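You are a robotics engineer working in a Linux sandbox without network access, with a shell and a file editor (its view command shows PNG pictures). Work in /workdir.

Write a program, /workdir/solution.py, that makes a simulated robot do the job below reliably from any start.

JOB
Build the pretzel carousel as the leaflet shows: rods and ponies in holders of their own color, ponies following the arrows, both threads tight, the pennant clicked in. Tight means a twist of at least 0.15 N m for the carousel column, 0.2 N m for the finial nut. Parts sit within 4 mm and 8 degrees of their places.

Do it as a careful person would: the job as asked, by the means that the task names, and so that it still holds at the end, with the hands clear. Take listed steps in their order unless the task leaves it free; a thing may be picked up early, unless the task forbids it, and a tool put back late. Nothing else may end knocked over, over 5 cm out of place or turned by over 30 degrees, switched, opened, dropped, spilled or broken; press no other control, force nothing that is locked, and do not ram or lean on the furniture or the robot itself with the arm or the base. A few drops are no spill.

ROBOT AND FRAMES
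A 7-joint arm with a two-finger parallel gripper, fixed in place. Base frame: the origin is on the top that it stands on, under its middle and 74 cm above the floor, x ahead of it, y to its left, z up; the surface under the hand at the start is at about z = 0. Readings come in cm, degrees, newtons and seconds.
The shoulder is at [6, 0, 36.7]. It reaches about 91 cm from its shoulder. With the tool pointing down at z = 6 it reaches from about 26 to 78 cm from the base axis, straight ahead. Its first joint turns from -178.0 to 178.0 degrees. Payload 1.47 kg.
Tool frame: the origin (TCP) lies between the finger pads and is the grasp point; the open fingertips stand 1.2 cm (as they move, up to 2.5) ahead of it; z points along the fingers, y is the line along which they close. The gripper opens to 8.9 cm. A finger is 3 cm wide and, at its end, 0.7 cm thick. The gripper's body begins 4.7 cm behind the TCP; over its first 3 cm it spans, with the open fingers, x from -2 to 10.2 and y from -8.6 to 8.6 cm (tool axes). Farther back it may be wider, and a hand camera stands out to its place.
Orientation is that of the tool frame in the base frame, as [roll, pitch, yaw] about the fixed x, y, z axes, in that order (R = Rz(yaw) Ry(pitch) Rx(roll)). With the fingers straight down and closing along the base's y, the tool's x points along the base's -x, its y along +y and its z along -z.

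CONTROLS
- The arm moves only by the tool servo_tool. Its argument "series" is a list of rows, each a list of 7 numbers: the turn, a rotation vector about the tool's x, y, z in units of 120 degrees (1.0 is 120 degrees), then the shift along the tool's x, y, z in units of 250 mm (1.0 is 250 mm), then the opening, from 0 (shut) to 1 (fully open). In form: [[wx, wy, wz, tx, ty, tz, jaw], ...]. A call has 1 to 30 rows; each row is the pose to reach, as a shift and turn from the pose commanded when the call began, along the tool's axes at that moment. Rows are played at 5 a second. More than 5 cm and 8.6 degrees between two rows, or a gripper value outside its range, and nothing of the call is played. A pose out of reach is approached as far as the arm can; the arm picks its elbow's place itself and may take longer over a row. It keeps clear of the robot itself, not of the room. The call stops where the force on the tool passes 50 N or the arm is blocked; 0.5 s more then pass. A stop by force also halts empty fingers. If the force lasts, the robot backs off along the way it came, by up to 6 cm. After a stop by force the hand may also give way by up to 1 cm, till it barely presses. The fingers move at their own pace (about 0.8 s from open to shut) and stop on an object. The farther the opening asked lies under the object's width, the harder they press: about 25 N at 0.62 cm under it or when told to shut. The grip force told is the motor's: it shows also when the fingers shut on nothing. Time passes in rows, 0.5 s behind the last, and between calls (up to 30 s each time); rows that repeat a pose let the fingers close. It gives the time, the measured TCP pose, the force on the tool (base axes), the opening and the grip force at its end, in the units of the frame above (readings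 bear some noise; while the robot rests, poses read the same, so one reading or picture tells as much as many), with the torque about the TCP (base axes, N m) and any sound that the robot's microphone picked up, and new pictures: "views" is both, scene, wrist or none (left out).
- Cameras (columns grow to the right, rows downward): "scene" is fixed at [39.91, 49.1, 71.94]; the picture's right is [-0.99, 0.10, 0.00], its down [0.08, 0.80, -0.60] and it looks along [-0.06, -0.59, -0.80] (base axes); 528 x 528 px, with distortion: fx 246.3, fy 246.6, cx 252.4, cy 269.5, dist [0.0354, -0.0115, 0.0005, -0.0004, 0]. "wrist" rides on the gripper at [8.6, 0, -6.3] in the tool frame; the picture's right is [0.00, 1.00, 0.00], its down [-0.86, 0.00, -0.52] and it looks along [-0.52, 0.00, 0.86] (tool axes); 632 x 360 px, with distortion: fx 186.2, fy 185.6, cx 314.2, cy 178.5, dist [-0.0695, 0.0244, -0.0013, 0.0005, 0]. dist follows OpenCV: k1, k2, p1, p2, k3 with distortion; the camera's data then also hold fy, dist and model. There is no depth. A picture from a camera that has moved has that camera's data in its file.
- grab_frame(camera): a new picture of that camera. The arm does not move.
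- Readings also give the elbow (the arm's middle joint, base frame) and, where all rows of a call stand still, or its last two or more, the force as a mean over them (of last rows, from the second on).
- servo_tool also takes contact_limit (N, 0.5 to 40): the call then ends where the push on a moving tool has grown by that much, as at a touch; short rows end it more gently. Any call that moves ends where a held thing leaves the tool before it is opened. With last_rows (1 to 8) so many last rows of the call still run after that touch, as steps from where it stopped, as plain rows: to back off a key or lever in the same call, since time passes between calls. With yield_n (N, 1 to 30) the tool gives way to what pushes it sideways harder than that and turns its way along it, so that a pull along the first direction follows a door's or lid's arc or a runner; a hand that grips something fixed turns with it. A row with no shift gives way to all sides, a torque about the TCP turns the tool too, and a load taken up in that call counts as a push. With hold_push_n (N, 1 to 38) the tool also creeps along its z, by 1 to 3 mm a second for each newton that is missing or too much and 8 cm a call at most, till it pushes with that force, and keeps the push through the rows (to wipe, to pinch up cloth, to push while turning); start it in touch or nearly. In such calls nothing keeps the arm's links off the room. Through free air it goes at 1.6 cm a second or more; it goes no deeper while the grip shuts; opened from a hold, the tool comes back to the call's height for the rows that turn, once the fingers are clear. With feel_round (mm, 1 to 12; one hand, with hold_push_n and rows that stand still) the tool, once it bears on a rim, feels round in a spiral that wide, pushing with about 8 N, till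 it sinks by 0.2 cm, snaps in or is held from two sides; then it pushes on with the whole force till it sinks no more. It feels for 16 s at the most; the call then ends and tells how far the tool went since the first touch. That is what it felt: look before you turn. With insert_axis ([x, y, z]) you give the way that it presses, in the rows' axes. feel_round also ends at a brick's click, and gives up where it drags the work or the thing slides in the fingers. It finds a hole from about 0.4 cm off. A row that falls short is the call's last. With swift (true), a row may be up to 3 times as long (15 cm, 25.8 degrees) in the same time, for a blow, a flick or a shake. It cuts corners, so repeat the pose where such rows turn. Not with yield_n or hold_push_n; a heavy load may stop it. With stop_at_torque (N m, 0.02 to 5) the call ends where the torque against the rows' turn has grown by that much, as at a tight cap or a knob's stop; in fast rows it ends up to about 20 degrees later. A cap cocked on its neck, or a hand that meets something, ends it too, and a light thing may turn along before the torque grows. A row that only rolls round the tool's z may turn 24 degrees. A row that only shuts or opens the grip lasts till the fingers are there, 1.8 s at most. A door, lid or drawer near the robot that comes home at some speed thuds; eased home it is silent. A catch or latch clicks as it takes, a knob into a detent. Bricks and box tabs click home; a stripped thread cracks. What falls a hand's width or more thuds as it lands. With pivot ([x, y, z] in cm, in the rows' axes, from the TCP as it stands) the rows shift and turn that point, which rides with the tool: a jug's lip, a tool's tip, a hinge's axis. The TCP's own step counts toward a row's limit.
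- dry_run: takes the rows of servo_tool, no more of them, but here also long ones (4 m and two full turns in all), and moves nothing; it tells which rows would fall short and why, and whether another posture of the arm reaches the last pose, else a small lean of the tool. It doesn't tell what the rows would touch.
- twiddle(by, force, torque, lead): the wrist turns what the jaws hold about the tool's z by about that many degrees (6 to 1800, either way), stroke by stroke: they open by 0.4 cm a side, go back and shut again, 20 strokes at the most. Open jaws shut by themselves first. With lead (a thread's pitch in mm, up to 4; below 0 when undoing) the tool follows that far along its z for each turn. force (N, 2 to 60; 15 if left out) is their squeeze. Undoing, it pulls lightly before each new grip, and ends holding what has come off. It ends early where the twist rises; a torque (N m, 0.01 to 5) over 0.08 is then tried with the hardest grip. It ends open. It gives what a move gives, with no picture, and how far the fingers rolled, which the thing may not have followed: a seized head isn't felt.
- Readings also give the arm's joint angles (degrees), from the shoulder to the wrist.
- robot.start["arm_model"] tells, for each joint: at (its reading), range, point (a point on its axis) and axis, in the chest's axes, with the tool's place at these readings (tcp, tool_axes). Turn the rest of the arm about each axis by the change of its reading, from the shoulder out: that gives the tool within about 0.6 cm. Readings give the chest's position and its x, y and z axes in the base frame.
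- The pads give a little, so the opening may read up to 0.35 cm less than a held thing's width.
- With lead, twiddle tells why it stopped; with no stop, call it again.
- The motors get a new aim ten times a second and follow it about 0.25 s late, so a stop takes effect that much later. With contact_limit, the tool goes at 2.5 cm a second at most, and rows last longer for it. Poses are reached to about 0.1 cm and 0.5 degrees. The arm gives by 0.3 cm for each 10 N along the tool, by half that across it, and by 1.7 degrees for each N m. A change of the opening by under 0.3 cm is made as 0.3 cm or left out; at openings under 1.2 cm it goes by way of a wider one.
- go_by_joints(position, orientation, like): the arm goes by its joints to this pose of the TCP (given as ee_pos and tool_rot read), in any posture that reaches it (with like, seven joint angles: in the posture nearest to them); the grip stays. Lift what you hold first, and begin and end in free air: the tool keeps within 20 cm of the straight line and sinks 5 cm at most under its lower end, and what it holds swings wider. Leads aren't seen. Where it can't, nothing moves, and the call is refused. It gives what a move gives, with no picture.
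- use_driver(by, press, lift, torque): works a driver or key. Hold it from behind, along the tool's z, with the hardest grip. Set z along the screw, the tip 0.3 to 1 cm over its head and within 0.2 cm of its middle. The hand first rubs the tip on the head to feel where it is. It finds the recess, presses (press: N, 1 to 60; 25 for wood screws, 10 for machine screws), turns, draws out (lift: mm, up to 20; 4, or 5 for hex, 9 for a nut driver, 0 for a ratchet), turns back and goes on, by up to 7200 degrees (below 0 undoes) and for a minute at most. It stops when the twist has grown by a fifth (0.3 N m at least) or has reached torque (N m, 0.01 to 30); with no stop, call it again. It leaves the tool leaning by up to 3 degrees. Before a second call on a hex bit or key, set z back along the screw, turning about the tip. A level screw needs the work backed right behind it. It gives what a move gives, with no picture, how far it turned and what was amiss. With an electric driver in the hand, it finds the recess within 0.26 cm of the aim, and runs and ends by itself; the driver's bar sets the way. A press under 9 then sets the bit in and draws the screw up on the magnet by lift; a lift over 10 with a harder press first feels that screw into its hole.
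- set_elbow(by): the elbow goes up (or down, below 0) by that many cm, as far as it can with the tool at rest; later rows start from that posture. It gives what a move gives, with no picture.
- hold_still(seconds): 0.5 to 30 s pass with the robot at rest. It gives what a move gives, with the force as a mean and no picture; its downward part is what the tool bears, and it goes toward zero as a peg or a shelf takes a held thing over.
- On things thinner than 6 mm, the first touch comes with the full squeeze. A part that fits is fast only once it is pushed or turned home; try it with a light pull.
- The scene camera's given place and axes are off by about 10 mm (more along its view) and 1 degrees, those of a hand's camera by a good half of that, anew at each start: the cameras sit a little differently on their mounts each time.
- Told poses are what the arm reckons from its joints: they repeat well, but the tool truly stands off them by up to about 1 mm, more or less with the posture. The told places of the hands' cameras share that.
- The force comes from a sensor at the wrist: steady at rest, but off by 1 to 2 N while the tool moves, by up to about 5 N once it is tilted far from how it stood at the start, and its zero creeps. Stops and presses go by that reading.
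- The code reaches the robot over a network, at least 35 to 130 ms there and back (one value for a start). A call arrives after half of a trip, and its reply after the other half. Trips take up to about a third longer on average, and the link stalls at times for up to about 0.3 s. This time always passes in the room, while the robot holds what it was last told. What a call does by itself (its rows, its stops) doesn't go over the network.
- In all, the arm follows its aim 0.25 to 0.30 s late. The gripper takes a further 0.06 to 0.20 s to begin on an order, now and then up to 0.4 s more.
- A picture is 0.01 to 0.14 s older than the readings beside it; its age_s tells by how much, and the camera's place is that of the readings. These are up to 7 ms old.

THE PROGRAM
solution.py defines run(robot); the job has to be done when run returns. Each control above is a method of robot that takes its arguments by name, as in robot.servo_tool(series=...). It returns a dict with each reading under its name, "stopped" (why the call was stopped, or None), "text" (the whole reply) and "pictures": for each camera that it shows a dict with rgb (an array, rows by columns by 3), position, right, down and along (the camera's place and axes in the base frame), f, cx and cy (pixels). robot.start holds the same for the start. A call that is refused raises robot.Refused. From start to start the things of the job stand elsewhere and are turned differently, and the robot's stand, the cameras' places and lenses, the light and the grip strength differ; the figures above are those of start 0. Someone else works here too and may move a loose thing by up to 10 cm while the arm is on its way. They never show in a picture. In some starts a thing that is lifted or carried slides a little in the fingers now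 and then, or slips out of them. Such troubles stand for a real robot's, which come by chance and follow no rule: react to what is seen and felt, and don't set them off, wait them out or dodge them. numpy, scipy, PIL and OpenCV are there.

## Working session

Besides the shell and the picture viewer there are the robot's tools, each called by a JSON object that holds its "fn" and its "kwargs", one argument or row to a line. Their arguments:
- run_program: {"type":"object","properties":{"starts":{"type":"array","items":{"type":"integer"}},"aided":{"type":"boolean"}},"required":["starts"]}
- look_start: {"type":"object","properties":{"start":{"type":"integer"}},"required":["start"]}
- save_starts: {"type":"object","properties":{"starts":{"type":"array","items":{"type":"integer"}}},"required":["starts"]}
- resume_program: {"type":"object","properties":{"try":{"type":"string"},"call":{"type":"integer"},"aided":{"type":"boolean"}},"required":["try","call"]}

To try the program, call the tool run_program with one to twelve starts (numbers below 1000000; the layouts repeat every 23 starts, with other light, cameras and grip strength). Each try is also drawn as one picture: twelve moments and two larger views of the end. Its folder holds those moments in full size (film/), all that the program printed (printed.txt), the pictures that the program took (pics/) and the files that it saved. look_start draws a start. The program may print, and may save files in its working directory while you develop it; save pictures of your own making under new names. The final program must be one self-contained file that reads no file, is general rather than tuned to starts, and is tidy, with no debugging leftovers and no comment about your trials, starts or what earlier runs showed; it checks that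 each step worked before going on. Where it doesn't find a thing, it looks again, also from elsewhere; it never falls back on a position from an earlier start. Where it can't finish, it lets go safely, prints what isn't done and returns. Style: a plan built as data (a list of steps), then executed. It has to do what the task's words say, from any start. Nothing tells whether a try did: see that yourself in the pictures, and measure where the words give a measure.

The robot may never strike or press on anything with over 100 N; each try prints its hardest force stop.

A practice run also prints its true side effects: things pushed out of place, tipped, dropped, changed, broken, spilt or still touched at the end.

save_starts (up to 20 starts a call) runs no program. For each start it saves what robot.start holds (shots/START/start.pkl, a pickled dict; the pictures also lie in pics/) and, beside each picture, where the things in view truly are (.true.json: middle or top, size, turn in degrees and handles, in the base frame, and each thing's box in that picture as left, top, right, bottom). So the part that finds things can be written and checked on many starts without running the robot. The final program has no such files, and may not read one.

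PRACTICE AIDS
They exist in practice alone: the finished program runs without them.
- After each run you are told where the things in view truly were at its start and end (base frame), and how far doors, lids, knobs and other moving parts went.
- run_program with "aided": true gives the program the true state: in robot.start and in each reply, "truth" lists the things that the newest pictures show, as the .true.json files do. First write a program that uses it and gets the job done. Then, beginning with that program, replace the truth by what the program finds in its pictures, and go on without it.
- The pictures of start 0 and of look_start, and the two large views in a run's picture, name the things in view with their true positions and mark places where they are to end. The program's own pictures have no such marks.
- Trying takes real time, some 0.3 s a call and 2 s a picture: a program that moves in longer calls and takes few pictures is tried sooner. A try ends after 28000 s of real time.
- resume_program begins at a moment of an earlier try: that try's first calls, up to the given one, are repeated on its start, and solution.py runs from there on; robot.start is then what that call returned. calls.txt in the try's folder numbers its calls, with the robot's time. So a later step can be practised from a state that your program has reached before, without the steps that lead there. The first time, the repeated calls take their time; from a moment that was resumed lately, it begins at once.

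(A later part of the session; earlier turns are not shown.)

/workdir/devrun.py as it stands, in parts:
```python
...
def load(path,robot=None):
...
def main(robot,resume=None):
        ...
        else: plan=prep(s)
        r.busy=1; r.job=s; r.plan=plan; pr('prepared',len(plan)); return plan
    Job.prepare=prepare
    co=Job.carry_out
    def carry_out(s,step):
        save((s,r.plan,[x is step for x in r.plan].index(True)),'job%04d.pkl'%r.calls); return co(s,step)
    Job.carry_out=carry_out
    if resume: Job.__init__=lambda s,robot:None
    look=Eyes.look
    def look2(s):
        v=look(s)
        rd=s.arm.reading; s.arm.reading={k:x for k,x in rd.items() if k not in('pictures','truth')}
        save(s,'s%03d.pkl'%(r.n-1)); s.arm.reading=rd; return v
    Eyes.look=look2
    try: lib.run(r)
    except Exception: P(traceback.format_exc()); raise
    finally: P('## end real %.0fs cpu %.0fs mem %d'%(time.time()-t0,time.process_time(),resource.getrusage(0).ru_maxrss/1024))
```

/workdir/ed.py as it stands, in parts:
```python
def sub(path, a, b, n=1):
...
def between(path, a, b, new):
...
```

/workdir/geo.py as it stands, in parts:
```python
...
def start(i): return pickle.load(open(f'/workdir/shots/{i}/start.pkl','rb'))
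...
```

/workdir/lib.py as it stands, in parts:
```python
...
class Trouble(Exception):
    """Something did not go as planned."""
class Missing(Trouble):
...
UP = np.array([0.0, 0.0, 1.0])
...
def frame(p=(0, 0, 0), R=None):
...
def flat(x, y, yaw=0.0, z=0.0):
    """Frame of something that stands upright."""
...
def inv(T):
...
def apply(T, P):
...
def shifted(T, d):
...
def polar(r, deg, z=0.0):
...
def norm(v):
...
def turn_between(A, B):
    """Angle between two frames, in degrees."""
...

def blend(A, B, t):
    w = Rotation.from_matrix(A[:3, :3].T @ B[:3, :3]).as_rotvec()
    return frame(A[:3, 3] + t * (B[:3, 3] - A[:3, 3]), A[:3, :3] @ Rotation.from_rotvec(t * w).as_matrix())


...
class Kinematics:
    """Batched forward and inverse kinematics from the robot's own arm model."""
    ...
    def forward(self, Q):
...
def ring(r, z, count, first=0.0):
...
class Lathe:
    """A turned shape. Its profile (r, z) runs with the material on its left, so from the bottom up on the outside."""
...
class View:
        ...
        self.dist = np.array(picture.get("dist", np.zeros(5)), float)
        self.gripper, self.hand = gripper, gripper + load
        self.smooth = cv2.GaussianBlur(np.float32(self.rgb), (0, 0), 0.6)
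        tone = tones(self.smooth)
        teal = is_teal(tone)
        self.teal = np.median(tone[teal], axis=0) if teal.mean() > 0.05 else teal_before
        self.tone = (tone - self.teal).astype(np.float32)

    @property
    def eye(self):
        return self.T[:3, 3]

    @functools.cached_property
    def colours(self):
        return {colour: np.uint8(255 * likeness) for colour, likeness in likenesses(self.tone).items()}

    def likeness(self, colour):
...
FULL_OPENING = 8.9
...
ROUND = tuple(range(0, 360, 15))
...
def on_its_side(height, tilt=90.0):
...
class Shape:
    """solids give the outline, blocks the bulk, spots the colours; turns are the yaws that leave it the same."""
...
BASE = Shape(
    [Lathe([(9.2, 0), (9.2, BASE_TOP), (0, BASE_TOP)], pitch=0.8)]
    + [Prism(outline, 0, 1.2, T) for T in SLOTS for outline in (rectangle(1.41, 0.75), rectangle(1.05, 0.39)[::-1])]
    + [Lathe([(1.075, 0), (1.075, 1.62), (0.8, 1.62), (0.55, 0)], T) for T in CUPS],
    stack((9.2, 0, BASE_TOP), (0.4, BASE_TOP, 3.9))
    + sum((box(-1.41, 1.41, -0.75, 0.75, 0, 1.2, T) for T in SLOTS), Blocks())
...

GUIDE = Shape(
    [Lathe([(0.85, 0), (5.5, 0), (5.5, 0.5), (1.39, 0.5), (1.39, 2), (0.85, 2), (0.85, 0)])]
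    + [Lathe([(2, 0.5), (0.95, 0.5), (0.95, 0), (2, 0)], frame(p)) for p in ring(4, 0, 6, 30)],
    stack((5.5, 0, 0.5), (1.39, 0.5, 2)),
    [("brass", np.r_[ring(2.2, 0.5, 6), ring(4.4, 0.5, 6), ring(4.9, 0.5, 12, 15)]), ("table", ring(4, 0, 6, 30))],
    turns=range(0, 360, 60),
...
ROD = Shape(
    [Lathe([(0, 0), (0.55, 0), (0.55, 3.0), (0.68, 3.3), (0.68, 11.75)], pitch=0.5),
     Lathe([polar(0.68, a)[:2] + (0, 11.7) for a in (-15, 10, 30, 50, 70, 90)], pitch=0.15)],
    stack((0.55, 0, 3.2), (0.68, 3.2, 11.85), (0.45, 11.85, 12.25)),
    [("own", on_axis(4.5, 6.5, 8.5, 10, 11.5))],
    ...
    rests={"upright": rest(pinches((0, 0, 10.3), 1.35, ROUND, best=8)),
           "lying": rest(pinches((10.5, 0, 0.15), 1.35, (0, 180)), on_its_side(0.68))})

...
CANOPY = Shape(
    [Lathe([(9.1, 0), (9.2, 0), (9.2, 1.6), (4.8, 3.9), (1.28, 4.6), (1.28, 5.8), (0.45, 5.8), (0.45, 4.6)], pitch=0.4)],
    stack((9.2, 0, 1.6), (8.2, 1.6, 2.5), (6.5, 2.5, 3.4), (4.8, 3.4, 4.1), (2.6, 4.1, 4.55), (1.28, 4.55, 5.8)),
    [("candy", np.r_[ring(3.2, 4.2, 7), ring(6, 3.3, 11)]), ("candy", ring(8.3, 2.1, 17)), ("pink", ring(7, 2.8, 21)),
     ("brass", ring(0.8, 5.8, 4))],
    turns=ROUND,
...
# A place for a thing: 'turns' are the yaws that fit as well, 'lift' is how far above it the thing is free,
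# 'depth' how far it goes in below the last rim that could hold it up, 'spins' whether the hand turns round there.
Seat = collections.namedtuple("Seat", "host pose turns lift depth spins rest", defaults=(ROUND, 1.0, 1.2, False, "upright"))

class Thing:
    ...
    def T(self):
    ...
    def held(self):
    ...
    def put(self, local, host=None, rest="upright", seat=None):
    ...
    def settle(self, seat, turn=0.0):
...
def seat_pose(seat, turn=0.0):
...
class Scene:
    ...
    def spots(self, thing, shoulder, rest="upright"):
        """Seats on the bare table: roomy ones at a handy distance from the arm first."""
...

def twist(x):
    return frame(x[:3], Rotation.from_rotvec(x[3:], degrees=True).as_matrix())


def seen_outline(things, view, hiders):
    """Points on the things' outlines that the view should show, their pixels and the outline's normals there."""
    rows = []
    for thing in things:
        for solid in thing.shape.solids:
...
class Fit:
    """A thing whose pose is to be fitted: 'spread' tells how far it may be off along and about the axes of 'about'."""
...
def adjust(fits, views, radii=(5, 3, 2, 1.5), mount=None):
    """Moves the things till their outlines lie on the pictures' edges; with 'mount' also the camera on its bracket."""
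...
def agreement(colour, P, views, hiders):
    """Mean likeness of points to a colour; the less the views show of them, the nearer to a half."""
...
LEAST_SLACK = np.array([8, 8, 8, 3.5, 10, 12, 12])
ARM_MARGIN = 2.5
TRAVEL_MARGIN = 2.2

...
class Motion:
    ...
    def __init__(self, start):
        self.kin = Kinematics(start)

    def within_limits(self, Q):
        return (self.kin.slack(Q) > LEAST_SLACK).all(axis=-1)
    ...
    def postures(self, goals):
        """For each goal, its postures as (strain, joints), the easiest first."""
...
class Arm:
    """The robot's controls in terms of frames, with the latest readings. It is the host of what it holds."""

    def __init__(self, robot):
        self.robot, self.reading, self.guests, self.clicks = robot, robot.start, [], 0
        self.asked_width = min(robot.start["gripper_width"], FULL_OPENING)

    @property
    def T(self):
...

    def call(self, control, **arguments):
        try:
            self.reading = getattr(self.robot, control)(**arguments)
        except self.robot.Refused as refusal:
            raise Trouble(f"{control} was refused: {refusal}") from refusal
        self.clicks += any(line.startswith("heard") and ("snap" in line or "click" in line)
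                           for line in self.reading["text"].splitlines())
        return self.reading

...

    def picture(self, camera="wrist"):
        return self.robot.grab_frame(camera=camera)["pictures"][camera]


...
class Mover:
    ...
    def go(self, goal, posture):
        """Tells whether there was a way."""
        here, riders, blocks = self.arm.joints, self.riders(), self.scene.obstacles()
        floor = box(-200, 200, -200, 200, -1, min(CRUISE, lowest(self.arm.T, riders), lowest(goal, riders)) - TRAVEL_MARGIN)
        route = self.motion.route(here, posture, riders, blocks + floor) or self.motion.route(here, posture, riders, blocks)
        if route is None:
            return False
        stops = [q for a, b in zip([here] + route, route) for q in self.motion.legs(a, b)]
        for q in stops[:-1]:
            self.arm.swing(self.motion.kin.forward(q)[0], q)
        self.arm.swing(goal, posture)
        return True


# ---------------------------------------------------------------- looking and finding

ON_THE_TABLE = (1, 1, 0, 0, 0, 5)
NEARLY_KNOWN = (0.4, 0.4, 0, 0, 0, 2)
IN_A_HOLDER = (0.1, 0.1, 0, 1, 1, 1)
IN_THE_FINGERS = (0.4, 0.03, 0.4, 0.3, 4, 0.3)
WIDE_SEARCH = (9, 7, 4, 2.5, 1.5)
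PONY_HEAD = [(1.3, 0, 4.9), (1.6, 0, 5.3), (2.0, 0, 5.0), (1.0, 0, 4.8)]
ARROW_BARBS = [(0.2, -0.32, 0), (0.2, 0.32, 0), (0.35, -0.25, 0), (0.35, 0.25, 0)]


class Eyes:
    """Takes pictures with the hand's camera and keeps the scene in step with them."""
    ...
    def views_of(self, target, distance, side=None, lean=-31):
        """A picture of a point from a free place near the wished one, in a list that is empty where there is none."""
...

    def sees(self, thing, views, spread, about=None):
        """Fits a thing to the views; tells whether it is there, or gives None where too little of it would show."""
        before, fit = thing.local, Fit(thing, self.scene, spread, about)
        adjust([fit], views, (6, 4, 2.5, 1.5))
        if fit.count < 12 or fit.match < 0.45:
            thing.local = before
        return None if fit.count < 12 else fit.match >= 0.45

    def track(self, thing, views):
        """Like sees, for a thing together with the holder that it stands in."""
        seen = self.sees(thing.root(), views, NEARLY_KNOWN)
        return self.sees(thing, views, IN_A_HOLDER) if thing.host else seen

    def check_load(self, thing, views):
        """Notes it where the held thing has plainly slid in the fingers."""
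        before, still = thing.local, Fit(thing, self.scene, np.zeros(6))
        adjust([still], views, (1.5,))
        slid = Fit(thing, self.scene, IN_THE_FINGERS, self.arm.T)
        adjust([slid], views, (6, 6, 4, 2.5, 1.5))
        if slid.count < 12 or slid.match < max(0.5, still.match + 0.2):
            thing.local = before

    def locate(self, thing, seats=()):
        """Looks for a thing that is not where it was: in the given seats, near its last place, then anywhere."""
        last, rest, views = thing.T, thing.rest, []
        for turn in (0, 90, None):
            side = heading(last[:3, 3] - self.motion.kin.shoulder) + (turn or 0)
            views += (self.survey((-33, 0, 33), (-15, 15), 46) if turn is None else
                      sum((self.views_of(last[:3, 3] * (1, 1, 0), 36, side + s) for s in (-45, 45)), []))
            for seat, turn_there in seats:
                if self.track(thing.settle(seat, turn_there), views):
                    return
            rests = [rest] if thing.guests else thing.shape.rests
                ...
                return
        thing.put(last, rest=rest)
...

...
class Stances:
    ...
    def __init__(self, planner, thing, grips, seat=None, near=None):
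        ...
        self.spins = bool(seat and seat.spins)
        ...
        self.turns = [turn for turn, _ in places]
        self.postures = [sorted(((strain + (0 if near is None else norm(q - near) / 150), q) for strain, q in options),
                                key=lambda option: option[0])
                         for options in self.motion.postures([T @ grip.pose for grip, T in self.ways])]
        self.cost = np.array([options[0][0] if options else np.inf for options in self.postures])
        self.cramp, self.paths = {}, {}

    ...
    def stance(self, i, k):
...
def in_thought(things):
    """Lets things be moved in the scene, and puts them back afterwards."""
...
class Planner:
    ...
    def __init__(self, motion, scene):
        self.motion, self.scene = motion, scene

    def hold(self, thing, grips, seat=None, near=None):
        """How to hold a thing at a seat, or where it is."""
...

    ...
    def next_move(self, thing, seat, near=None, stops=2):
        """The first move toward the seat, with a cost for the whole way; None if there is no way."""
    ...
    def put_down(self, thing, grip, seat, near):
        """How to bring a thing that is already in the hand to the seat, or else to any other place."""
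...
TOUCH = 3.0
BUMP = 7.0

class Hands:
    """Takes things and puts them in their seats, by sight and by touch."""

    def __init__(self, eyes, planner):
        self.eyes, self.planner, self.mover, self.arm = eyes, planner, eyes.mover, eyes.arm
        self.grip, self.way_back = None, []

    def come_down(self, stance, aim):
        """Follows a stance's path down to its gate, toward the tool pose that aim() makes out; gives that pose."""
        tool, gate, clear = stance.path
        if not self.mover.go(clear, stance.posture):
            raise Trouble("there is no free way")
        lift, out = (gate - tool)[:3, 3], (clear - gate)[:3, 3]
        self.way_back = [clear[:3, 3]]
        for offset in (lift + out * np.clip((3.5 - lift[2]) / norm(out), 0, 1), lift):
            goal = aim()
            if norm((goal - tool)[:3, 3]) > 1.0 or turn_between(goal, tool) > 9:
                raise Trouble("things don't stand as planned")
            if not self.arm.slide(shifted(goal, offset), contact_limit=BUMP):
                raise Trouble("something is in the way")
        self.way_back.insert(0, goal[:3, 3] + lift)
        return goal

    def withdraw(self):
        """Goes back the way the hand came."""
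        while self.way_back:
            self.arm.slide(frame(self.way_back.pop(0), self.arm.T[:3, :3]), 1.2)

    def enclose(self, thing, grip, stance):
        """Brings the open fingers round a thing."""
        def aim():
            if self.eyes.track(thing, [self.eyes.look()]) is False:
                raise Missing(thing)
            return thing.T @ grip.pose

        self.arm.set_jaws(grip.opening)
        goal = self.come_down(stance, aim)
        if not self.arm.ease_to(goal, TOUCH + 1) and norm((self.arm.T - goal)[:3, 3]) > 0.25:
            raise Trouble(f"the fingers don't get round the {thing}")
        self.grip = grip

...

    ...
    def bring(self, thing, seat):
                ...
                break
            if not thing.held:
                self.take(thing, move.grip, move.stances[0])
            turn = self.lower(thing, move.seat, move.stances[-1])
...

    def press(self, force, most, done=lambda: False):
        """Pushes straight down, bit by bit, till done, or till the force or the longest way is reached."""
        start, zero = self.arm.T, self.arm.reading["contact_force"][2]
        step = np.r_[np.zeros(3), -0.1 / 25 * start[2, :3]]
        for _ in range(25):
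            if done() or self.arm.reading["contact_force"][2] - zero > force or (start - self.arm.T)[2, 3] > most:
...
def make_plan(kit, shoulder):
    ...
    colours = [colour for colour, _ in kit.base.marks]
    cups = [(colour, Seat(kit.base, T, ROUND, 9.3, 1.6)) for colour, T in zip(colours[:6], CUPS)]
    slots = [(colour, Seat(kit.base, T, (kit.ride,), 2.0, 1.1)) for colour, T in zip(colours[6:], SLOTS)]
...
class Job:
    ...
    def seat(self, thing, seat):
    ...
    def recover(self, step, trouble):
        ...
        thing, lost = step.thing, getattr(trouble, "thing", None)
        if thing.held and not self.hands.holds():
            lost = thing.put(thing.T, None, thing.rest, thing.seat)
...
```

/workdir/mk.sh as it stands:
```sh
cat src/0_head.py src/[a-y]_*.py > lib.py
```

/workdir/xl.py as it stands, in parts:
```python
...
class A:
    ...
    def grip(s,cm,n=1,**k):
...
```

View /workdir/v/a.png

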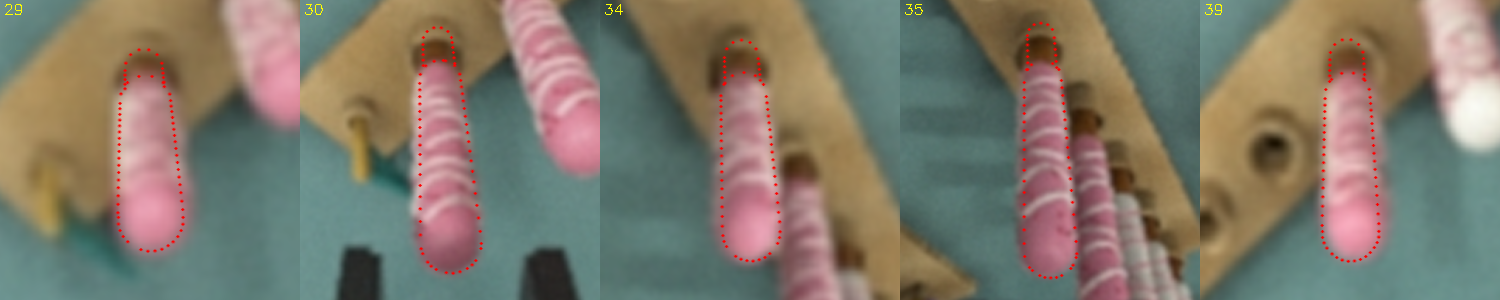

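```bash
cd /workdir && python - <<'E'
from ed import *
sub('f_shapes.py','''(0.68, 3.3), (0.68, 11.75)], pitch=0.5),
     Lathe([polar(0.68, a)[:2] + (0, 11.7)''','''(0.72, 3.3), (0.72, 11.7)], pitch=0.5),
     Lathe([polar(0.72, a)[:2] + (0, 11.68)''')
sub('f_shapes.py',"(0.68, 3.2, 11.85)","(0.72, 3.2, 11.85)")
sub('f_shapes.py',"on_its_side(0.68)","on_its_side(0.72)")
# arm: commanded pose
between('j_arm.py','    def __init__(self, robot):','    @property','''    def __init__(self, robot):
        self.robot, self.reading, self.guests, self.clicks = robot, robot.start, [], 0
        self.asked, self.asked_width = self.T, min(robot.start["gripper_width"], FULL_OPENING)

''')
between('j_arm.py','    def call(self','    def picture','''    def call(self, control, asked=None, **arguments):
        """Uses a control; 'asked' is the pose that it leaves commanded, where that is known."""
        try:
            self.reading = getattr(self.robot, control)(**arguments)
        except self.robot.Refused as refusal:
            raise Trouble(f"{control} was refused: {refusal}") from refusal
        followed = asked is not None and norm((asked - self.T)[:3, 3]) < 0.3 and turn_between(asked, self.T) < 1.5
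        self.asked = asked if followed and not self.reading["stopped"] else self.T
        self.clicks += any(line.startswith("heard") and ("snap" in line or "click" in line)
                           for line in self.reading["text"].splitlines())
        return self.reading

    def play(self, rows, **options):
        """Plays rows of a shift (cm) and a turn (degrees) in the tool's frame; tells whether they ran to their end."""
        series = [[*map(float, np.r_[row[3:] / 120, row[:3] / 25]), self.asked_width / FULL_OPENING] for row in rows]
        return not self.call("servo_tool", self.asked @ twist(rows[-1]), series=series, views="none", **options)["stopped"]

    def slide(self, goal, step=3.0, turn=6.0, **options):
        """Moves the tool straight to the goal; tells whether it got there without a stop."""
        for _ in range(6):
            way = untwist(inv(self.asked) @ goal)
            n = max(1, math.ceil(norm(way[:3]) / step), math.ceil(norm(way[3:]) / turn))
            rows = [way * k / n for k in range(1, min(n, 29) + 1)]
            if not self.play(rows + rows[-1:], **options):
                break
            if n <= 29:
                return True
        return False

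    def set_jaws(self, width):
        self.asked_width = min(max(width, 0.0), FULL_OPENING)
        self.play([np.zeros(6)])

    def swing(self, goal, posture):
        self.call("go_by_joints", goal, position=goal[:3, 3].tolist(), like=posture.tolist(),
                  orientation=Rotation.from_matrix(goal[:3, :3]).as_euler("xyz", degrees=True).tolist())

''')
sub('g_fit.py','''def twist(x):
    return frame(x[:3], Rotation.from_rotvec(x[3:], degrees=True).as_matrix())


''','')
sub('a_kin.py','''def blend(A, B, t):
    w = Rotation.from_matrix(A[:3, :3].T @ B[:3, :3]).as_rotvec()
    return frame(A[:3, 3] + t * (B[:3, 3] - A[:3, 3]), A[:3, :3] @ Rotation.from_rotvec(t * w).as_matrix())
''','''def twist(x):
    """Frame from a shift and a rotation vector in degrees."""
    return frame(x[:3], Rotation.from_rotvec(x[3:], degrees=True).as_matrix())


def untwist(T):
    return np.r_[T[:3, 3], Rotation.from_matrix(T[:3, :3]).as_rotvec(degrees=True)]
''')
sub('k_mover.py','''        for q in stops[:-1]:
            self.arm.swing(self.motion.kin.forward(q)[0], q)
        self.arm.swing(goal, posture)
        return True
''','''        for q in stops[:-1]:
            self.swing(q)
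        self.swing(posture, goal)
        return True

    def swing(self, posture, goal=None, halvings=3):
        """Goes to a posture by the joints; where the robot refuses that, in two halves."""
        try:
            self.arm.swing(self.motion.kin.forward(posture)[0] if goal is None else goal, posture)
        except Trouble:
            if not halvings:
                raise
            self.swing((self.arm.joints + posture) / 2, None, halvings - 1)
            self.swing(posture, goal, halvings - 1)
        if self.arm.reading["stopped"]:
            raise Trouble(f"the arm was stopped on its way: {self.arm.reading['stopped']}")
''')
sub('i_motion.py','''        self.kin = Kinematics(start)
''','''        self.kin = Kinematics(start)
        self.kin.limits[5, 1] = min(self.kin.limits[5, 1], WRIST_BEND)
''')
sub('i_motion.py','''ARM_MARGIN = 2.5
''','''WRIST_BEND = 145.0
ARM_MARGIN = 2.5
''')
between('l_eyes.py','    def sees(self','    def locate','''    def sees(self, thing, views, spread, about=None):
        """Fits a thing to the views; tells whether it is there, or gives None where too little of it would show."""
        before, fit = thing.local, Fit(thing, self.scene, spread, about)
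        adjust([fit], views, (6, 4, 2.5, 1.5))
        there = bool(fit.match > 0.42)
        if thing.colour:
            there &= bool(agreement(thing.colour, apply(thing.T, thing.shape.spots[0][1]), views, fit.hiders) > 0.2)
        if fit.count < 12 or not there:
            thing.local = before
        return None if fit.count < 12 else there

    def track(self, thing, views):
        """Keeps a thing's pose in step with the views."""
        if self.sees(thing, views, IN_A_HOLDER if thing.host else NEARLY_KNOWN) is False:
            raise Missing(thing)

    def seeming(self, thing, views):
        """Where the held thing seems to be in the fingers, or None. Its change tells of a slide."""
        with in_thought([thing]):
            return thing.local if self.sees(thing, views, IN_THE_FINGERS, self.arm.T) else None

''')
sub('l_eyes.py','IN_A_HOLDER = (0.1, 0.1, 0, 1, 1, 1)','IN_A_HOLDER = (0.25, 0.25, 0, 0.2, 0.2, 1.5)')
sub('l_eyes.py','IN_THE_FINGERS = (0.4, 0.03, 0.4, 0.3, 4, 0.3)','IN_THE_FINGERS = (0.3, 0.05, 0.3, 0.3, 3, 0.3)')
sub('l_eyes.py','if self.track(thing.settle(seat, turn_there), views):','if self.sees(thing.settle(seat, turn_there), views, IN_A_HOLDER):')
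sub('g_fit.py','''# 'depth' how far it goes in below the last rim that could hold it up, 'spins' whether the hand turns round there.
Seat = collections.namedtuple("Seat", "host pose turns lift depth spins rest", defaults=(ROUND, 1.0, 1.2, False, "upright"))''','''# 'depth' how far it goes in below the last rim that could hold it up, 'spins' whether the hand turns round there,
# 'guide' a loose plate that it passes on the way in.
Seat = collections.namedtuple("Seat", "host pose turns lift depth spins rest guide",
                              defaults=(ROUND, 1.0, 1.2, False, "upright", None))''')
sub('p_kit.py','Seat(kit.base, T, ROUND, 9.3, 1.6))','Seat(kit.base, T, ROUND, 9.3, 1.6, guide=kit.guide))')
between('n_hands.py','class Hands:','    def press(','''class Hands:
    """Takes things and puts them in their seats, by sight and by touch."""

    def __init__(self, eyes, planner):
        self.eyes, self.planner, self.mover, self.arm = eyes, planner, eyes.mover, eyes.arm
        self.grip, self.seemed, self.way_back = None, None, []

    def come_down(self, stance, aim):
        """Follows a stance's path down to its gate, toward the tool pose that aim() makes out; gives that pose."""
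        tool, gate, clear = stance.path
        self.planner.tried.append(tool)
        if not self.mover.go(clear, stance.posture):
            raise Trouble("there is no free way")
        lift, out = (gate - tool)[:3, 3], (clear - gate)[:3, 3]
        self.way_back = [clear[:3, 3]]
        for offset in (lift + out * np.clip((3.5 - lift[2]) / norm(out), 0, 1), lift):
            goal = aim()
            if norm((goal - tool)[:3, 3]) > 1.2 or turn_between(goal, tool) > 9:
                raise Trouble("things don't stand as planned")
            if not self.arm.slide(shifted(goal, offset), contact_limit=BUMP):
                raise Trouble("something is in the way")
        self.way_back.insert(0, goal[:3, 3] + lift)
        return goal

    def withdraw(self):
        """Goes back the way the hand came."""
        while self.way_back:
            self.arm.slide(frame(self.way_back.pop(0), self.arm.asked[:3, :3]), 1.2)

    def enclose(self, thing, grip, stance):
        """Brings the open fingers round a thing."""
        def aim():
            self.eyes.track(thing, [self.eyes.look()])
            return thing.T @ grip.pose

        self.arm.set_jaws(grip.opening)
        goal = self.come_down(stance, aim)
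        if not self.arm.slide(goal, 0.4, contact_limit=TOUCH + 1) and norm((self.arm.T - goal)[:3, 3]) > 0.25:
            raise Trouble(f"the fingers don't get round the {thing}")
        self.grip = grip

    def holds(self):
        return -0.45 < self.arm.width - self.grip.width < 0.35

    def shut(self, thing):
        self.arm.set_jaws(0)
        if not self.holds():
            raise Missing(thing)

    def take(self, thing, grip, stance):
        self.enclose(thing, grip, stance)
        self.shut(thing)
        off = untwist(inv(self.arm.T) @ thing.T @ grip.pose) * (1, 0, 1, 0, 1, 0)
        thing.put(twist(off) @ inv(grip.pose) @ flat(0, 0, grip.swivel), self.arm, thing.rest, thing.seat)
        self.seemed = self.eyes.seeming(thing, [self.eyes.look()])
        self.withdraw()
        self.check_hold(thing)

    def check_hold(self, thing, views=()):
        """Makes sure that a thing is still held, and notes how it has slid in the fingers since it was taken."""
        if not self.holds():
            raise Missing(thing)
        seems = self.eyes.seeming(thing, views) if views else None
        if seems is not None:
            slide = seems @ inv(thing.local if self.seemed is None else self.seemed)
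            if norm(slide[:3, 3]) > 0.15 or turn_between(slide, np.eye(4)) > 1.5:
                thing.local = slide @ thing.local
                self.seemed = self.eyes.seeming(thing, views)

    def lower(self, thing, seat, stance):
        """Lets the held thing down till it bears in the seat; gives its turn there."""
        turn = min(seat.turns, key=lambda turn: turn_between(seat_pose(seat, turn) @ inv(thing.local), stance.path[0]))

        def aim():
            views = [self.eyes.look()]
            self.check_hold(thing, views)
            if seat.host and seat.host.shape is BASE:
                self.eyes.track(seat.host, views)
            return shifted(seat_pose(seat, turn) @ inv(thing.local), self.eyes.hole_offset(seat, views))

        if seat.host and thing.shape in (GUIDE, CANOPY):
            self.eyes.track(seat.host, self.eyes.views_of(seat.host.T[:3, 3], 38, lean=0))
        self.come_down(stance, aim)
        goal = seat_pose(seat, turn) @ inv(thing.local)
        self.arm.slide(shifted(goal, -0.6 * seat.depth * UP), 0.25, contact_limit=TOUCH)
        for _ in range(3):
            if (self.arm.T - goal)[2, 3] > seat.depth / 2 and seat.host:
                self.arm.play([np.zeros(6)] * 3, hold_push_n=5, feel_round=4, insert_axis=(-self.arm.T[2, :3]).tolist())
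        self.check_hold(thing)
        if abs((self.arm.T - goal)[2, 3]) > seat.depth / 2:
            raise Trouble(f"the {thing} doesn't go in")
        return turn

    def let_go(self, thing, seat, turn):
        thing.settle(seat, turn)
        self.arm.set_jaws(self.grip.opening)
        self.withdraw()

    def bring(self, thing, seat):
        """Takes a thing to its seat, by way of other places where it needs a new grip. Ends with it still held."""
        for _ in range(4):
            if thing.held:
                move = self.planner.put_down(thing, self.grip._replace(pose=inv(thing.local)), seat, self.arm.joints)
            else:
                move = self.planner.next_move(thing, seat, self.arm.joints)
            if not move:
                break
            if not thing.held:
                self.take(thing, move.grip, move.stances[0])
            turn = self.lower(thing, move.seat, move.stances[-1])
            if move.seat is seat:
                return turn
            self.let_go(thing, move.seat, turn)
        raise Trouble(f"no grip serves for the {thing}")

''')
sub('n_hands.py','''        step = np.r_[np.zeros(3), -0.1 / 25 * start[2, :3]]
''','''        step = np.r_[-0.1 * start[2, :3], np.zeros(3)]
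''')
sub('l_eyes.py','''    def locate(''','''    def hole_offset(self, seat, views):
        """How far the hole in a seat's guide stands to the side of the seat."""
        if not seat.guide:
            return np.zeros(3)
        self.sees(seat.guide, views, SPINNING)
        return min(apply(seat.guide.T, GUIDE_HOLES) - seat_pose(seat)[:3, 3], key=norm) * (1, 1, 0)

    def locate(''')
sub('l_eyes.py','IN_THE_FINGERS =','SPINNING = (0.1, 0.1, 0, 0, 0, 4)\nIN_THE_FINGERS =')
sub('f_shapes.py','''GUIDE = Shape(''','''GUIDE_HOLES = ring(4, 0, 6, 30)

GUIDE = Shape(''')
sub('f_shapes.py','for p in ring(4, 0, 6, 30)],','for p in GUIDE_HOLES],')
sub('f_shapes.py','("table", ring(4, 0, 6, 30))','("table", GUIDE_HOLES)')
sub('q_job.py','''        if self.eyes.track(thing, [self.eyes.look()]) is False:
            raise Missing(thing)
''','''        with in_thought([thing] * bool(thing.host)):
            self.eyes.track(thing, [self.eyes.look()])
''')
sub('m_plan.py','''        self.motion, self.scene = motion, scene
''','''        self.motion, self.scene, self.tried, self.failed = motion, scene, [], []
''')
sub('m_plan.py','''        self.postures = [sorted(((strain + (0 if near is None else norm(q - near) / 150), q) for strain, q in options),
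                                key=lambda option: option[0])
                         for options in self.motion.postures([T @ grip.pose for grip, T in self.ways])]
''','''        tools = [T @ grip.pose for grip, T in self.ways]
        self.postures = [sorted(((strain + planner.mistrust(tool) + (0 if near is None else norm(q - near) / 150), q)
                                 for strain, q in options), key=lambda option: option[0])
                         for tool, options in zip(tools, self.motion.postures(tools))]
''')
sub('m_plan.py','''    def hold(self''','''    def mistrust(self, tool):
        """Extra cost for a tool pose like one that has led to trouble."""
        return 1.5 * sum(norm((tool - other)[:3, 3]) < 2 and turn_between(tool, other) < 12 for other in self.failed)

    def hold(self''')
sub('m_plan.py','self.tried, self.failed = motion, scene, [], []','self.failed = motion, scene, []')
sub('n_hands.py','        self.planner.tried.append(tool)\n','        self.last_aim = tool\n')
sub('n_hands.py','self.grip, self.seemed, self.way_back = None, None, []','self.grip, self.seemed, self.last_aim, self.way_back = None, None, np.eye(4), []')
sub('q_job.py','''        if thing.held and not self.hands.holds():''','''        self.planner.failed.append(self.hands.last_aim)
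        if thing.held and not self.hands.holds():''')
sub('q_job.py','''        if not thing.held:
            self.arm.set_jaws(max(self.arm.width, 2.0))''','''        if not thing.held and self.hands.way_back and self.hands.grip and not self.arm.asked_width:
            self.arm.set_jaws(self.hands.grip.opening)''')
s=open('devrun.py').read()
s=s.replace("    look=Eyes.look\n","""    call=Arm.call
    def call2(s,control,asked=None,**k):
        out=call(s,control,asked,**k)
        if asked is not None and not out['stopped']: r.errs.append((control,len(k.get('series',[])),untwist(inv(asked)@s.T),(s.T-asked)[:3,3]))
        return out
    Arm.call=call2; r.errs=[]
    look=Eyes.look
""").replace("    finally: P(","    finally: pickle.dump(r.errs,open('errs.pkl','wb')); P(")
open('devrun.py','w').write(s)
E
grep -n blend src/*; sh mk.sh; cat > solution.py <<'E'
import sys; sys.path.insert(0,'/workdir')
import devrun
def run(robot): devrun.main(robot)
E
cp solution.py sol_dev.py; python -c "import devrun"; python -m pyflakes lib.py 2>&1 | head
```

```text
python3.13: No module named pyflakes
```

{"fn": "run_program", "kwargs": {
  "starts": [3,0,12,13],
  "aided": true
}}

```text
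start 3: the program ran to its end; ended at 562 s after 294 calls; force stops 0; side effects: cr pony is still touched; picture: runs/029_start3/film.png
truly, at the start (base frame, cm): carousel base middle [18.7, -35.5, 2.1], turned 94.0 degrees; rod guide middle [17.3, -52.6, 1.0], turned 88.0 degrees; pink pretzel rod middle [34.5, -18.8, 7.4], turned -86.0 degrees; white pretzel rod middle [23.1, -19.7, 7.4], turned -86.0 degrees; pink pretzel rod middle [30.7, -19.1, 7.4], turned -86.0 degrees; white pretzel rod middle [19.3, -19.9, 7.4], turned -86.0 degrees; pink pretzel rod middle [26.9, -19.4, 7.4], turned -86.0 degrees; white pretzel rod middle [15.6, -20.2, 7.4], turned -86.0 degrees; blue pony middle [29.3, -1.7, 4.0], turned 99.0 degrees; yellow pony middle [23.4, -2.7, 4.0], turned 99.0 degrees; purple pony middle [17.5, -3.7, 4.0], turned 99.0 degrees; blue pony middle [27.9, 6.8, 4.0], turned 99.0 degrees; yellow pony middle [22.0, 5.8, 4.0], turned 99.0 degrees; purple pony middle [16.1, 4.8, 4.0], turned 99.0 degrees; striped canopy middle [29.1, -73.4, 2.9], turned -151.0 degrees; carousel column middle [33.7, -43.2, 1.1], turned -177.0 degrees
truly, at the end (base frame, cm): carousel base middle [18.7, -35.6, 2.1], turned 93.0 degrees; rod guide middle [18.7, -35.6, 11.4], turned 33.0 degrees; pink pretzel rod middle [16.4, -32.2, 8.8], turned -12.0 degrees; white pretzel rod middle [14.7, -35.8, 8.8], turned 93.0 degrees; pink pretzel rod middle [16.8, -39.1, 8.8], turned 138.0 degrees; white pretzel rod middle [20.9, -38.9, 8.8], turned -42.0 degrees; pink pretzel rod middle [22.6, -35.3, 8.8], turned 18.0 degrees; white pretzel rod middle [20.4, -32.0, 8.8], turned 63.0 degrees; blue pony middle [23.8, -25.7, 12.2], turned -157.0 degrees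; blue pony middle [27.9, 6.8, 4.0], turned 100.0 degrees; striped canopy middle [29.1, -73.4, 2.9], turned -151.0 degrees; carousel column middle [18.7, -35.6, 11.2], turned -83.0 degrees; finial nut middle [39.5, -50.4, 1.4], turned -86.0 degrees; pennant middle [38.6, -16.7, 3.3], turned 94.0 degrees; rod holder middle [27.1, -19.4, 1.5], turned 94.0 degrees; peg block middle [30.0, -51.5, 1.2], turned 90.0 degrees
prepared 17
step 2: the column is in place
step 3: the rod guide is in place
step 4: the pink rod is in place
step 4: the pink rod is in place
step 4: the pink rod is in place
step 4: the white rod is in place
step 4: the white rod is in place
step 4: the white rod is in place
step 5: go_by_joints was refused: it found no way there; nothing moved
step 5: go_by_joints was refused: it found no way there; nothing moved
step 5: go_by_joints was refused: it found no way there; nothing moved
step 5: go_by_joints was refused: it found no way there; nothing moved
step 5: go_by_joints was refused: it found no way there; nothing moved
step 5: go_by_joints was refused: it found no way there; nothing moved
not done: step 5 failed for the blue pony

start 0: the program ran to its end; ended at 683 s after 304 calls; force stops 0; side effects: cr rod broken; cr rod broken; cr rod broken; cr rod broken; cr rod broken; picture: runs/029_start0/film.png
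truly, at the start (base frame, cm): carousel base middle [22.5, -6.1, 2.1], turned 90.0 degrees; rod guide middle [32.3, 11.3, 1.0], turned -90.0 degrees; pink pretzel rod middle [18.5, -21.2, 7.4], turned 89.0 degrees; white pretzel rod middle [29.9, -21.4, 7.4], turned 89.0 degrees; pink pretzel rod middle [22.3, -21.3, 7.4], turned 89.0 degrees; white pretzel rod middle [33.7, -21.5, 7.4], turned 89.0 degrees; pink pretzel rod middle [26.1, -21.3, 7.4], turned 89.0 degrees; white pretzel rod middle [37.5, -21.5, 7.4], turned 89.0 degrees; blue pony middle [18.1, -31.3, 4.0], turned -118.0 degrees; yellow pony middle [23.4, -34.1, 4.0], turned -118.0 degrees; purple pony middle [28.7, -36.9, 4.0], turned -118.0 degrees; blue pony middle [14.0, -38.9, 4.0], turned -118.0 degrees; yellow pony middle [19.3, -41.7, 4.0], turned -118.0 degrees; purple pony middle [24.6, -44.5, 4.0], turned -118.0 degrees; striped canopy middle [48.8, 32.1, 2.9], turned 166.0 degrees; carousel column middle [13.6, 35.5, 1.1], turned -161.0 degrees
truly, at the end (base frame, cm): carousel base middle [28.9, 27.8, 2.1], turned 92.0 degrees; rod guide middle [28.9, 27.9, 11.4], turned 31.0 degrees; pink pretzel rod middle [32.9, 28.0, 8.8], turned -163.0 degrees; white pretzel rod middle [30.8, 31.4, 8.8], turned -88.0 degrees; pink pretzel rod middle [27.0, 24.2, 8.8], turned 32.0 degrees; white pretzel rod middle [30.9, 24.4, 8.8], turned -13.0 degrees; pink pretzel rod middle [26.9, 31.2, 8.8], turned -148.0 degrees; white pretzel rod middle [24.9, 27.8, 8.8], turned -163.0 degrees; blue pony middle [18.0, -31.4, 4.0], turned -118.0 degrees; yellow pony middle [23.4, -34.2, 4.0], turned -118.0 degrees; purple pony middle [28.7, -37.0, 4.0], turned -118.0 degrees; yellow pony middle [22.2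, 31.5, 5.6], turned -118.0 degrees; purple pony middle [24.6, -44.6, 4.0], turned -118.0 degrees; striped canopy middle [48.8, 32.1, 2.9], turned 166.0 degrees; carousel column middle [28.9, 27.8, 11.2], turned -167.0 degrees; finial nut middle [6.1, 30.8, 1.4], turned 146.0 degrees
prepared 18
step 1: the base is in place
step 2: the column is in place
step 3: the rod guide is in place
step 4: the white rod is in place
step 4: the white rod is in place
step 4: the white rod is in place
step 4: the pink rod is in place
step 4: the pink rod is in place
step 4: the pink rod is in place
step 5: the yellow pony is not where it was
step 5: the yellow pony is in place
step 5: no grip serves for the purple pony
step 5: no grip serves for the purple pony
step 5: no grip serves for the purple pony
step 5: no grip serves for the purple pony
step 5: no grip serves for the purple pony
step 5: no grip serves for the purple pony
not done: step 5 failed for the purple pony

start 12: the program ran to its end; ended at 798 s after 363 calls; force stops 0; side effects: cr rod broken; cr rod broken; cr rod broken; picture: runs/029_start12/film.png
truly, at the start (base frame, cm): carousel base middle [33.4, 10.8, 2.1], turned -53.0 degrees; rod guide middle [19.8, 24.4, 1.0], turned 48.0 degrees; pink pretzel rod middle [38.3, -6.2, 7.4], turned 131.0 degrees; white pretzel rod middle [47.0, 1.2, 7.4], turned 131.0 degrees; pink pretzel rod middle [41.2, -3.7, 7.4], turned 131.0 degrees; white pretzel rod middle [49.9, 3.7, 7.4], turned 131.0 degrees; pink pretzel rod middle [44.1, -1.3, 7.4], turned 131.0 degrees; white pretzel rod middle [52.7, 6.2, 7.4], turned 131.0 degrees; blue pony middle [43.0, -17.3, 4.0], turned -78.0 degrees; yellow pony middle [48.8, -16.1, 4.0], turned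 -78.0 degrees; purple pony middle [54.7, -14.8, 4.0], turned -78.0 degrees; blue pony middle [44.7, -25.7, 4.0], turned -78.0 degrees; yellow pony middle [50.6, -24.5, 4.0], turned -78.0 degrees; purple pony middle [56.5, -23.3, 4.0], turned -78.0 degrees; striped canopy middle [8.3, 51.0, 2.9], turned 44.0 degrees; carousel column middle [22.7, 2.7, 1.1], turned 164.0 degrees
truly, at the end (base frame, cm): carousel base middle [32.4, 10.5, 2.1], turned -76.0 degrees; rod guide middle [32.4, 10.5, 11.4], turned 44.0 degrees; pink pretzel rod middle [33.3, 14.3, 8.8], turned 119.0 degrees; white pretzel rod middle [29.5, 13.4, 8.8], turned -151.0 degrees; pink pretzel rod middle [35.2, 7.7, 8.8], turned 89.0 degrees; white pretzel rod middle [31.2, 6.7, 8.8], turned -1.0 degrees; pink pretzel rod middle [28.5, 9.4, 8.8], turned 104.0 degrees; white pretzel rod middle [36.2, 11.5, 8.8], turned -152.0 degrees; blue pony middle [43.0, -17.3, 4.0], turned -78.0 degrees; yellow pony middle [25.3, 12.6, 5.6], turned -106.0 degrees; purple pony middle [54.7, -14.9, 4.0], turned -78.0 degrees; blue pony middle [44.7, -25.7, 4.0], turned -78.0 degrees; yellow pony middle [50.6, -24.5, 4.0], turned -78.0 degrees; purple pony middle [56.5, -23.3, 4.0], turned -78.0 degrees; striped canopy middle [8.3, 51.0, 2.9], turned 44.0 degrees; carousel column middle [32.4, 10.5, 11.2], turned 153.0 degrees
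prepared 18
step 1: the base is not where it was
step 1: the base is not where it was
step 1: the base is in place
step 2: the column is not where it was
step 2: the column is in place
step 3: the rod guide is in place
step 4: the white rod is in place
step 4: the white rod is in place
step 4: the white rod is in place
step 4: the pink rod is in place
step 4: the pink rod is in place
step 4: the pink rod doesn't go in
step 4: the pink rod is in place
step 5: the yellow pony is in place
step 5: there is no free way
step 5: there is no free way
step 5: there is no free way
step 5: there is no free way
step 5: there is no free way
step 5: there is no free way
not done: step 5 failed for the blue pony

start 13: the program ran to its end; ended at 788 s after 383 calls; force stops 0; side effects: none; picture: runs/029_start13/film.png
truly, at the start (base frame, cm): carousel base middle [40.3, 28.1, 2.1], turned 101.0 degrees; rod guide middle [19.8, 29.6, 1.0], turned 22.0 degrees; pink pretzel rod middle [57.2, 11.8, 7.4], turned 179.0 degrees; white pretzel rod middle [57.5, 23.2, 7.4], turned 179.0 degrees; pink pretzel rod middle [57.3, 15.6, 7.4], turned 179.0 degrees; white pretzel rod middle [57.6, 27.0, 7.4], turned 179.0 degrees; pink pretzel rod middle [57.4, 19.4, 7.4], turned 179.0 degrees; white pretzel rod middle [57.7, 30.8, 7.4], turned 179.0 degrees; blue pony middle [68.9, 19.0, 4.0], turned -10.0 degrees; yellow pony middle [69.9, 24.9, 4.0], turned -10.0 degrees; purple pony middle [70.9, 30.8, 4.0], turned -10.0 degrees; blue pony middle [77.3, 17.5, 4.0], turned -10.0 degrees; yellow pony middle [78.3, 23.4, 4.0], turned -10.0 degrees; purple pony middle [79.3, 29.4, 4.0], turned -10.0 degrees; striped canopy middle [-2.1, 30.9, 2.9], turned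 -43.0 degrees; carousel column middle [44.3, 6.4, 1.1], turned -133.0 degrees
truly, at the end (base frame, cm): carousel base middle [40.2, 28.1, 2.1], turned 101.0 degrees; rod guide middle [40.3, 28.1, 11.4], turned -19.0 degrees; pink pretzel rod middle [37.6, 31.2, 8.8], turned -19.0 degrees; white pretzel rod middle [41.6, 31.8, 8.8], turned -79.0 degrees; pink pretzel rod middle [39.0, 24.3, 8.8], turned 11.0 degrees; white pretzel rod middle [36.3, 27.4, 8.8], turned -64.0 degrees; pink pretzel rod middle [44.2, 28.8, 8.8], turned -94.0 degrees; white pretzel rod middle [42.9, 25.0, 8.8], turned -49.0 degrees; blue pony middle [38.8, 35.4, 5.6], turned -168.0 degrees; yellow pony middle [33.2, 30.5, 5.6], turned -109.0 degrees; purple pony middle [45.8, 32.9, 5.6], turned 131.0 degrees; blue pony middle [41.6, 20.8, 5.6], turned 11.0 degrees; yellow pony middle [47.0, 25.7, 5.6], turned 71.0 degrees; purple pony middle [72.5, 17.8, 2.0], turned 51.0 degrees; striped canopy middle [-2.1, 30.9, 2.9], turned -43.0 degrees; carousel column middle [40.2, 28.1, 11.2], turned -12.0 degrees
prepared 17
step 2: the column is in place
step 3: the rod guide is in place
step 4: the pink rod is in place
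step 4: the pink rod is in place
step 4: the pink rod is in place
step 4: the white rod is in place
step 4: the white rod is in place
step 4: the white rod is in place
step 5: the blue pony is in place
step 5: the yellow pony is in place
step 5: the purple pony is in place
step 5: the blue pony is in place
step 5: the yellow pony is in place
step 5: something is in the way
step 5: no grip serves for the purple pony
step 5: no grip serves for the purple pony
step 5: no grip serves for the purple pony
step 5: no grip serves for the purple pony
step 5: no grip serves for the purple pony
not done: step 5 failed for the purple pony
```

```bash
cd /workdir && for s in 3 0 12 13; do echo "== $s"; grep -n -B1 "heard" runs/029_start$s/log.txt | cut -c1-200 | head -20; done; python - <<'E'
import pickle,numpy as np
np.set_printoptions(precision=3,suppress=True)
for s in (3,0,12,13):
    E=pickle.load(open(f'/workdir/runs/029_start{s}/errs.pkl','rb'))
    for c in('servo_tool','go_by_joints'):
        X=np.array([np.r_[e[3],e[2][3:]] for e in E if e[0]==c and e[1]!=3]); print(s,c,len(X),np.median(X,0),np.median(abs(X),0)*1.48,np.percentile(abs(X),95,0))
E
```

```text
== 3
== 0
== 12
== 13
556-376 servo {'contact_limit': 7.0} n5 d11.27 dq3 -5 t 779.4 [68.49, 18.94, 15.68] [-179.9, -30.0, -9.8] F [-0.8, -0.7, 0.6] T [0.08, -0.06, 0.05] w 0.0 q [23, 36, -6, 106, -41, 15, 66]
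557:    ['heard: thud', 'stopped in row 3: the held thing left the tool']
3 servo_tool 120 [-0.008  0.008 -0.006  0.     0.     0.   ] [0.036 0.028 0.026 0.081 0.083 0.081] [0.064 0.052 0.048 0.158 0.243 0.216]
3 go_by_joints 50 [-0.003  0.002  0.004 -0.014 -0.1   -0.002] [0.056 0.04  0.037 0.149 0.148 0.138] [0.091 0.081 0.058 0.278 0.28  0.276]
0 servo_tool 136 [0.001 0.02  0.011 0.    0.    0.005] [0.04  0.047 0.03  0.114 0.106 0.079] [0.081 0.081 0.062 0.231 0.2   0.233]
0 go_by_joints 52 [ 0.011  0.017  0.022 -0.006  0.084  0.047] [0.043 0.053 0.039 0.157 0.148 0.171] [0.079 0.11  0.07  0.262 0.2   0.275]
12 servo_tool 160 [-0.007 -0.014  0.004  0.     0.     0.   ] [0.033 0.033 0.023 0.058 0.142 0.098] [0.071 0.073 0.061 0.234 0.2   0.22 ]
12 go_by_joints 67 [-0.003 -0.004  0.002 -0.015 -0.     0.   ] [0.035 0.038 0.031 0.148 0.148 0.146] [0.062 0.093 0.07  0.26  0.21  0.28 ]
13 servo_tool 174 [ 0.    -0.002  0.013  0.     0.     0.   ] [0.034 0.03  0.029 0.074 0.063 0.075] [0.088 0.054 0.064 0.191 0.196 0.209]
13 go_by_joints 62 [-0.001 -0.003  0.008 -0.006 -0.    -0.007] [0.031 0.047 0.031 0.121 0.148 0.127] [0.082 0.108 0.083 0.3   0.299 0.21 ]
```

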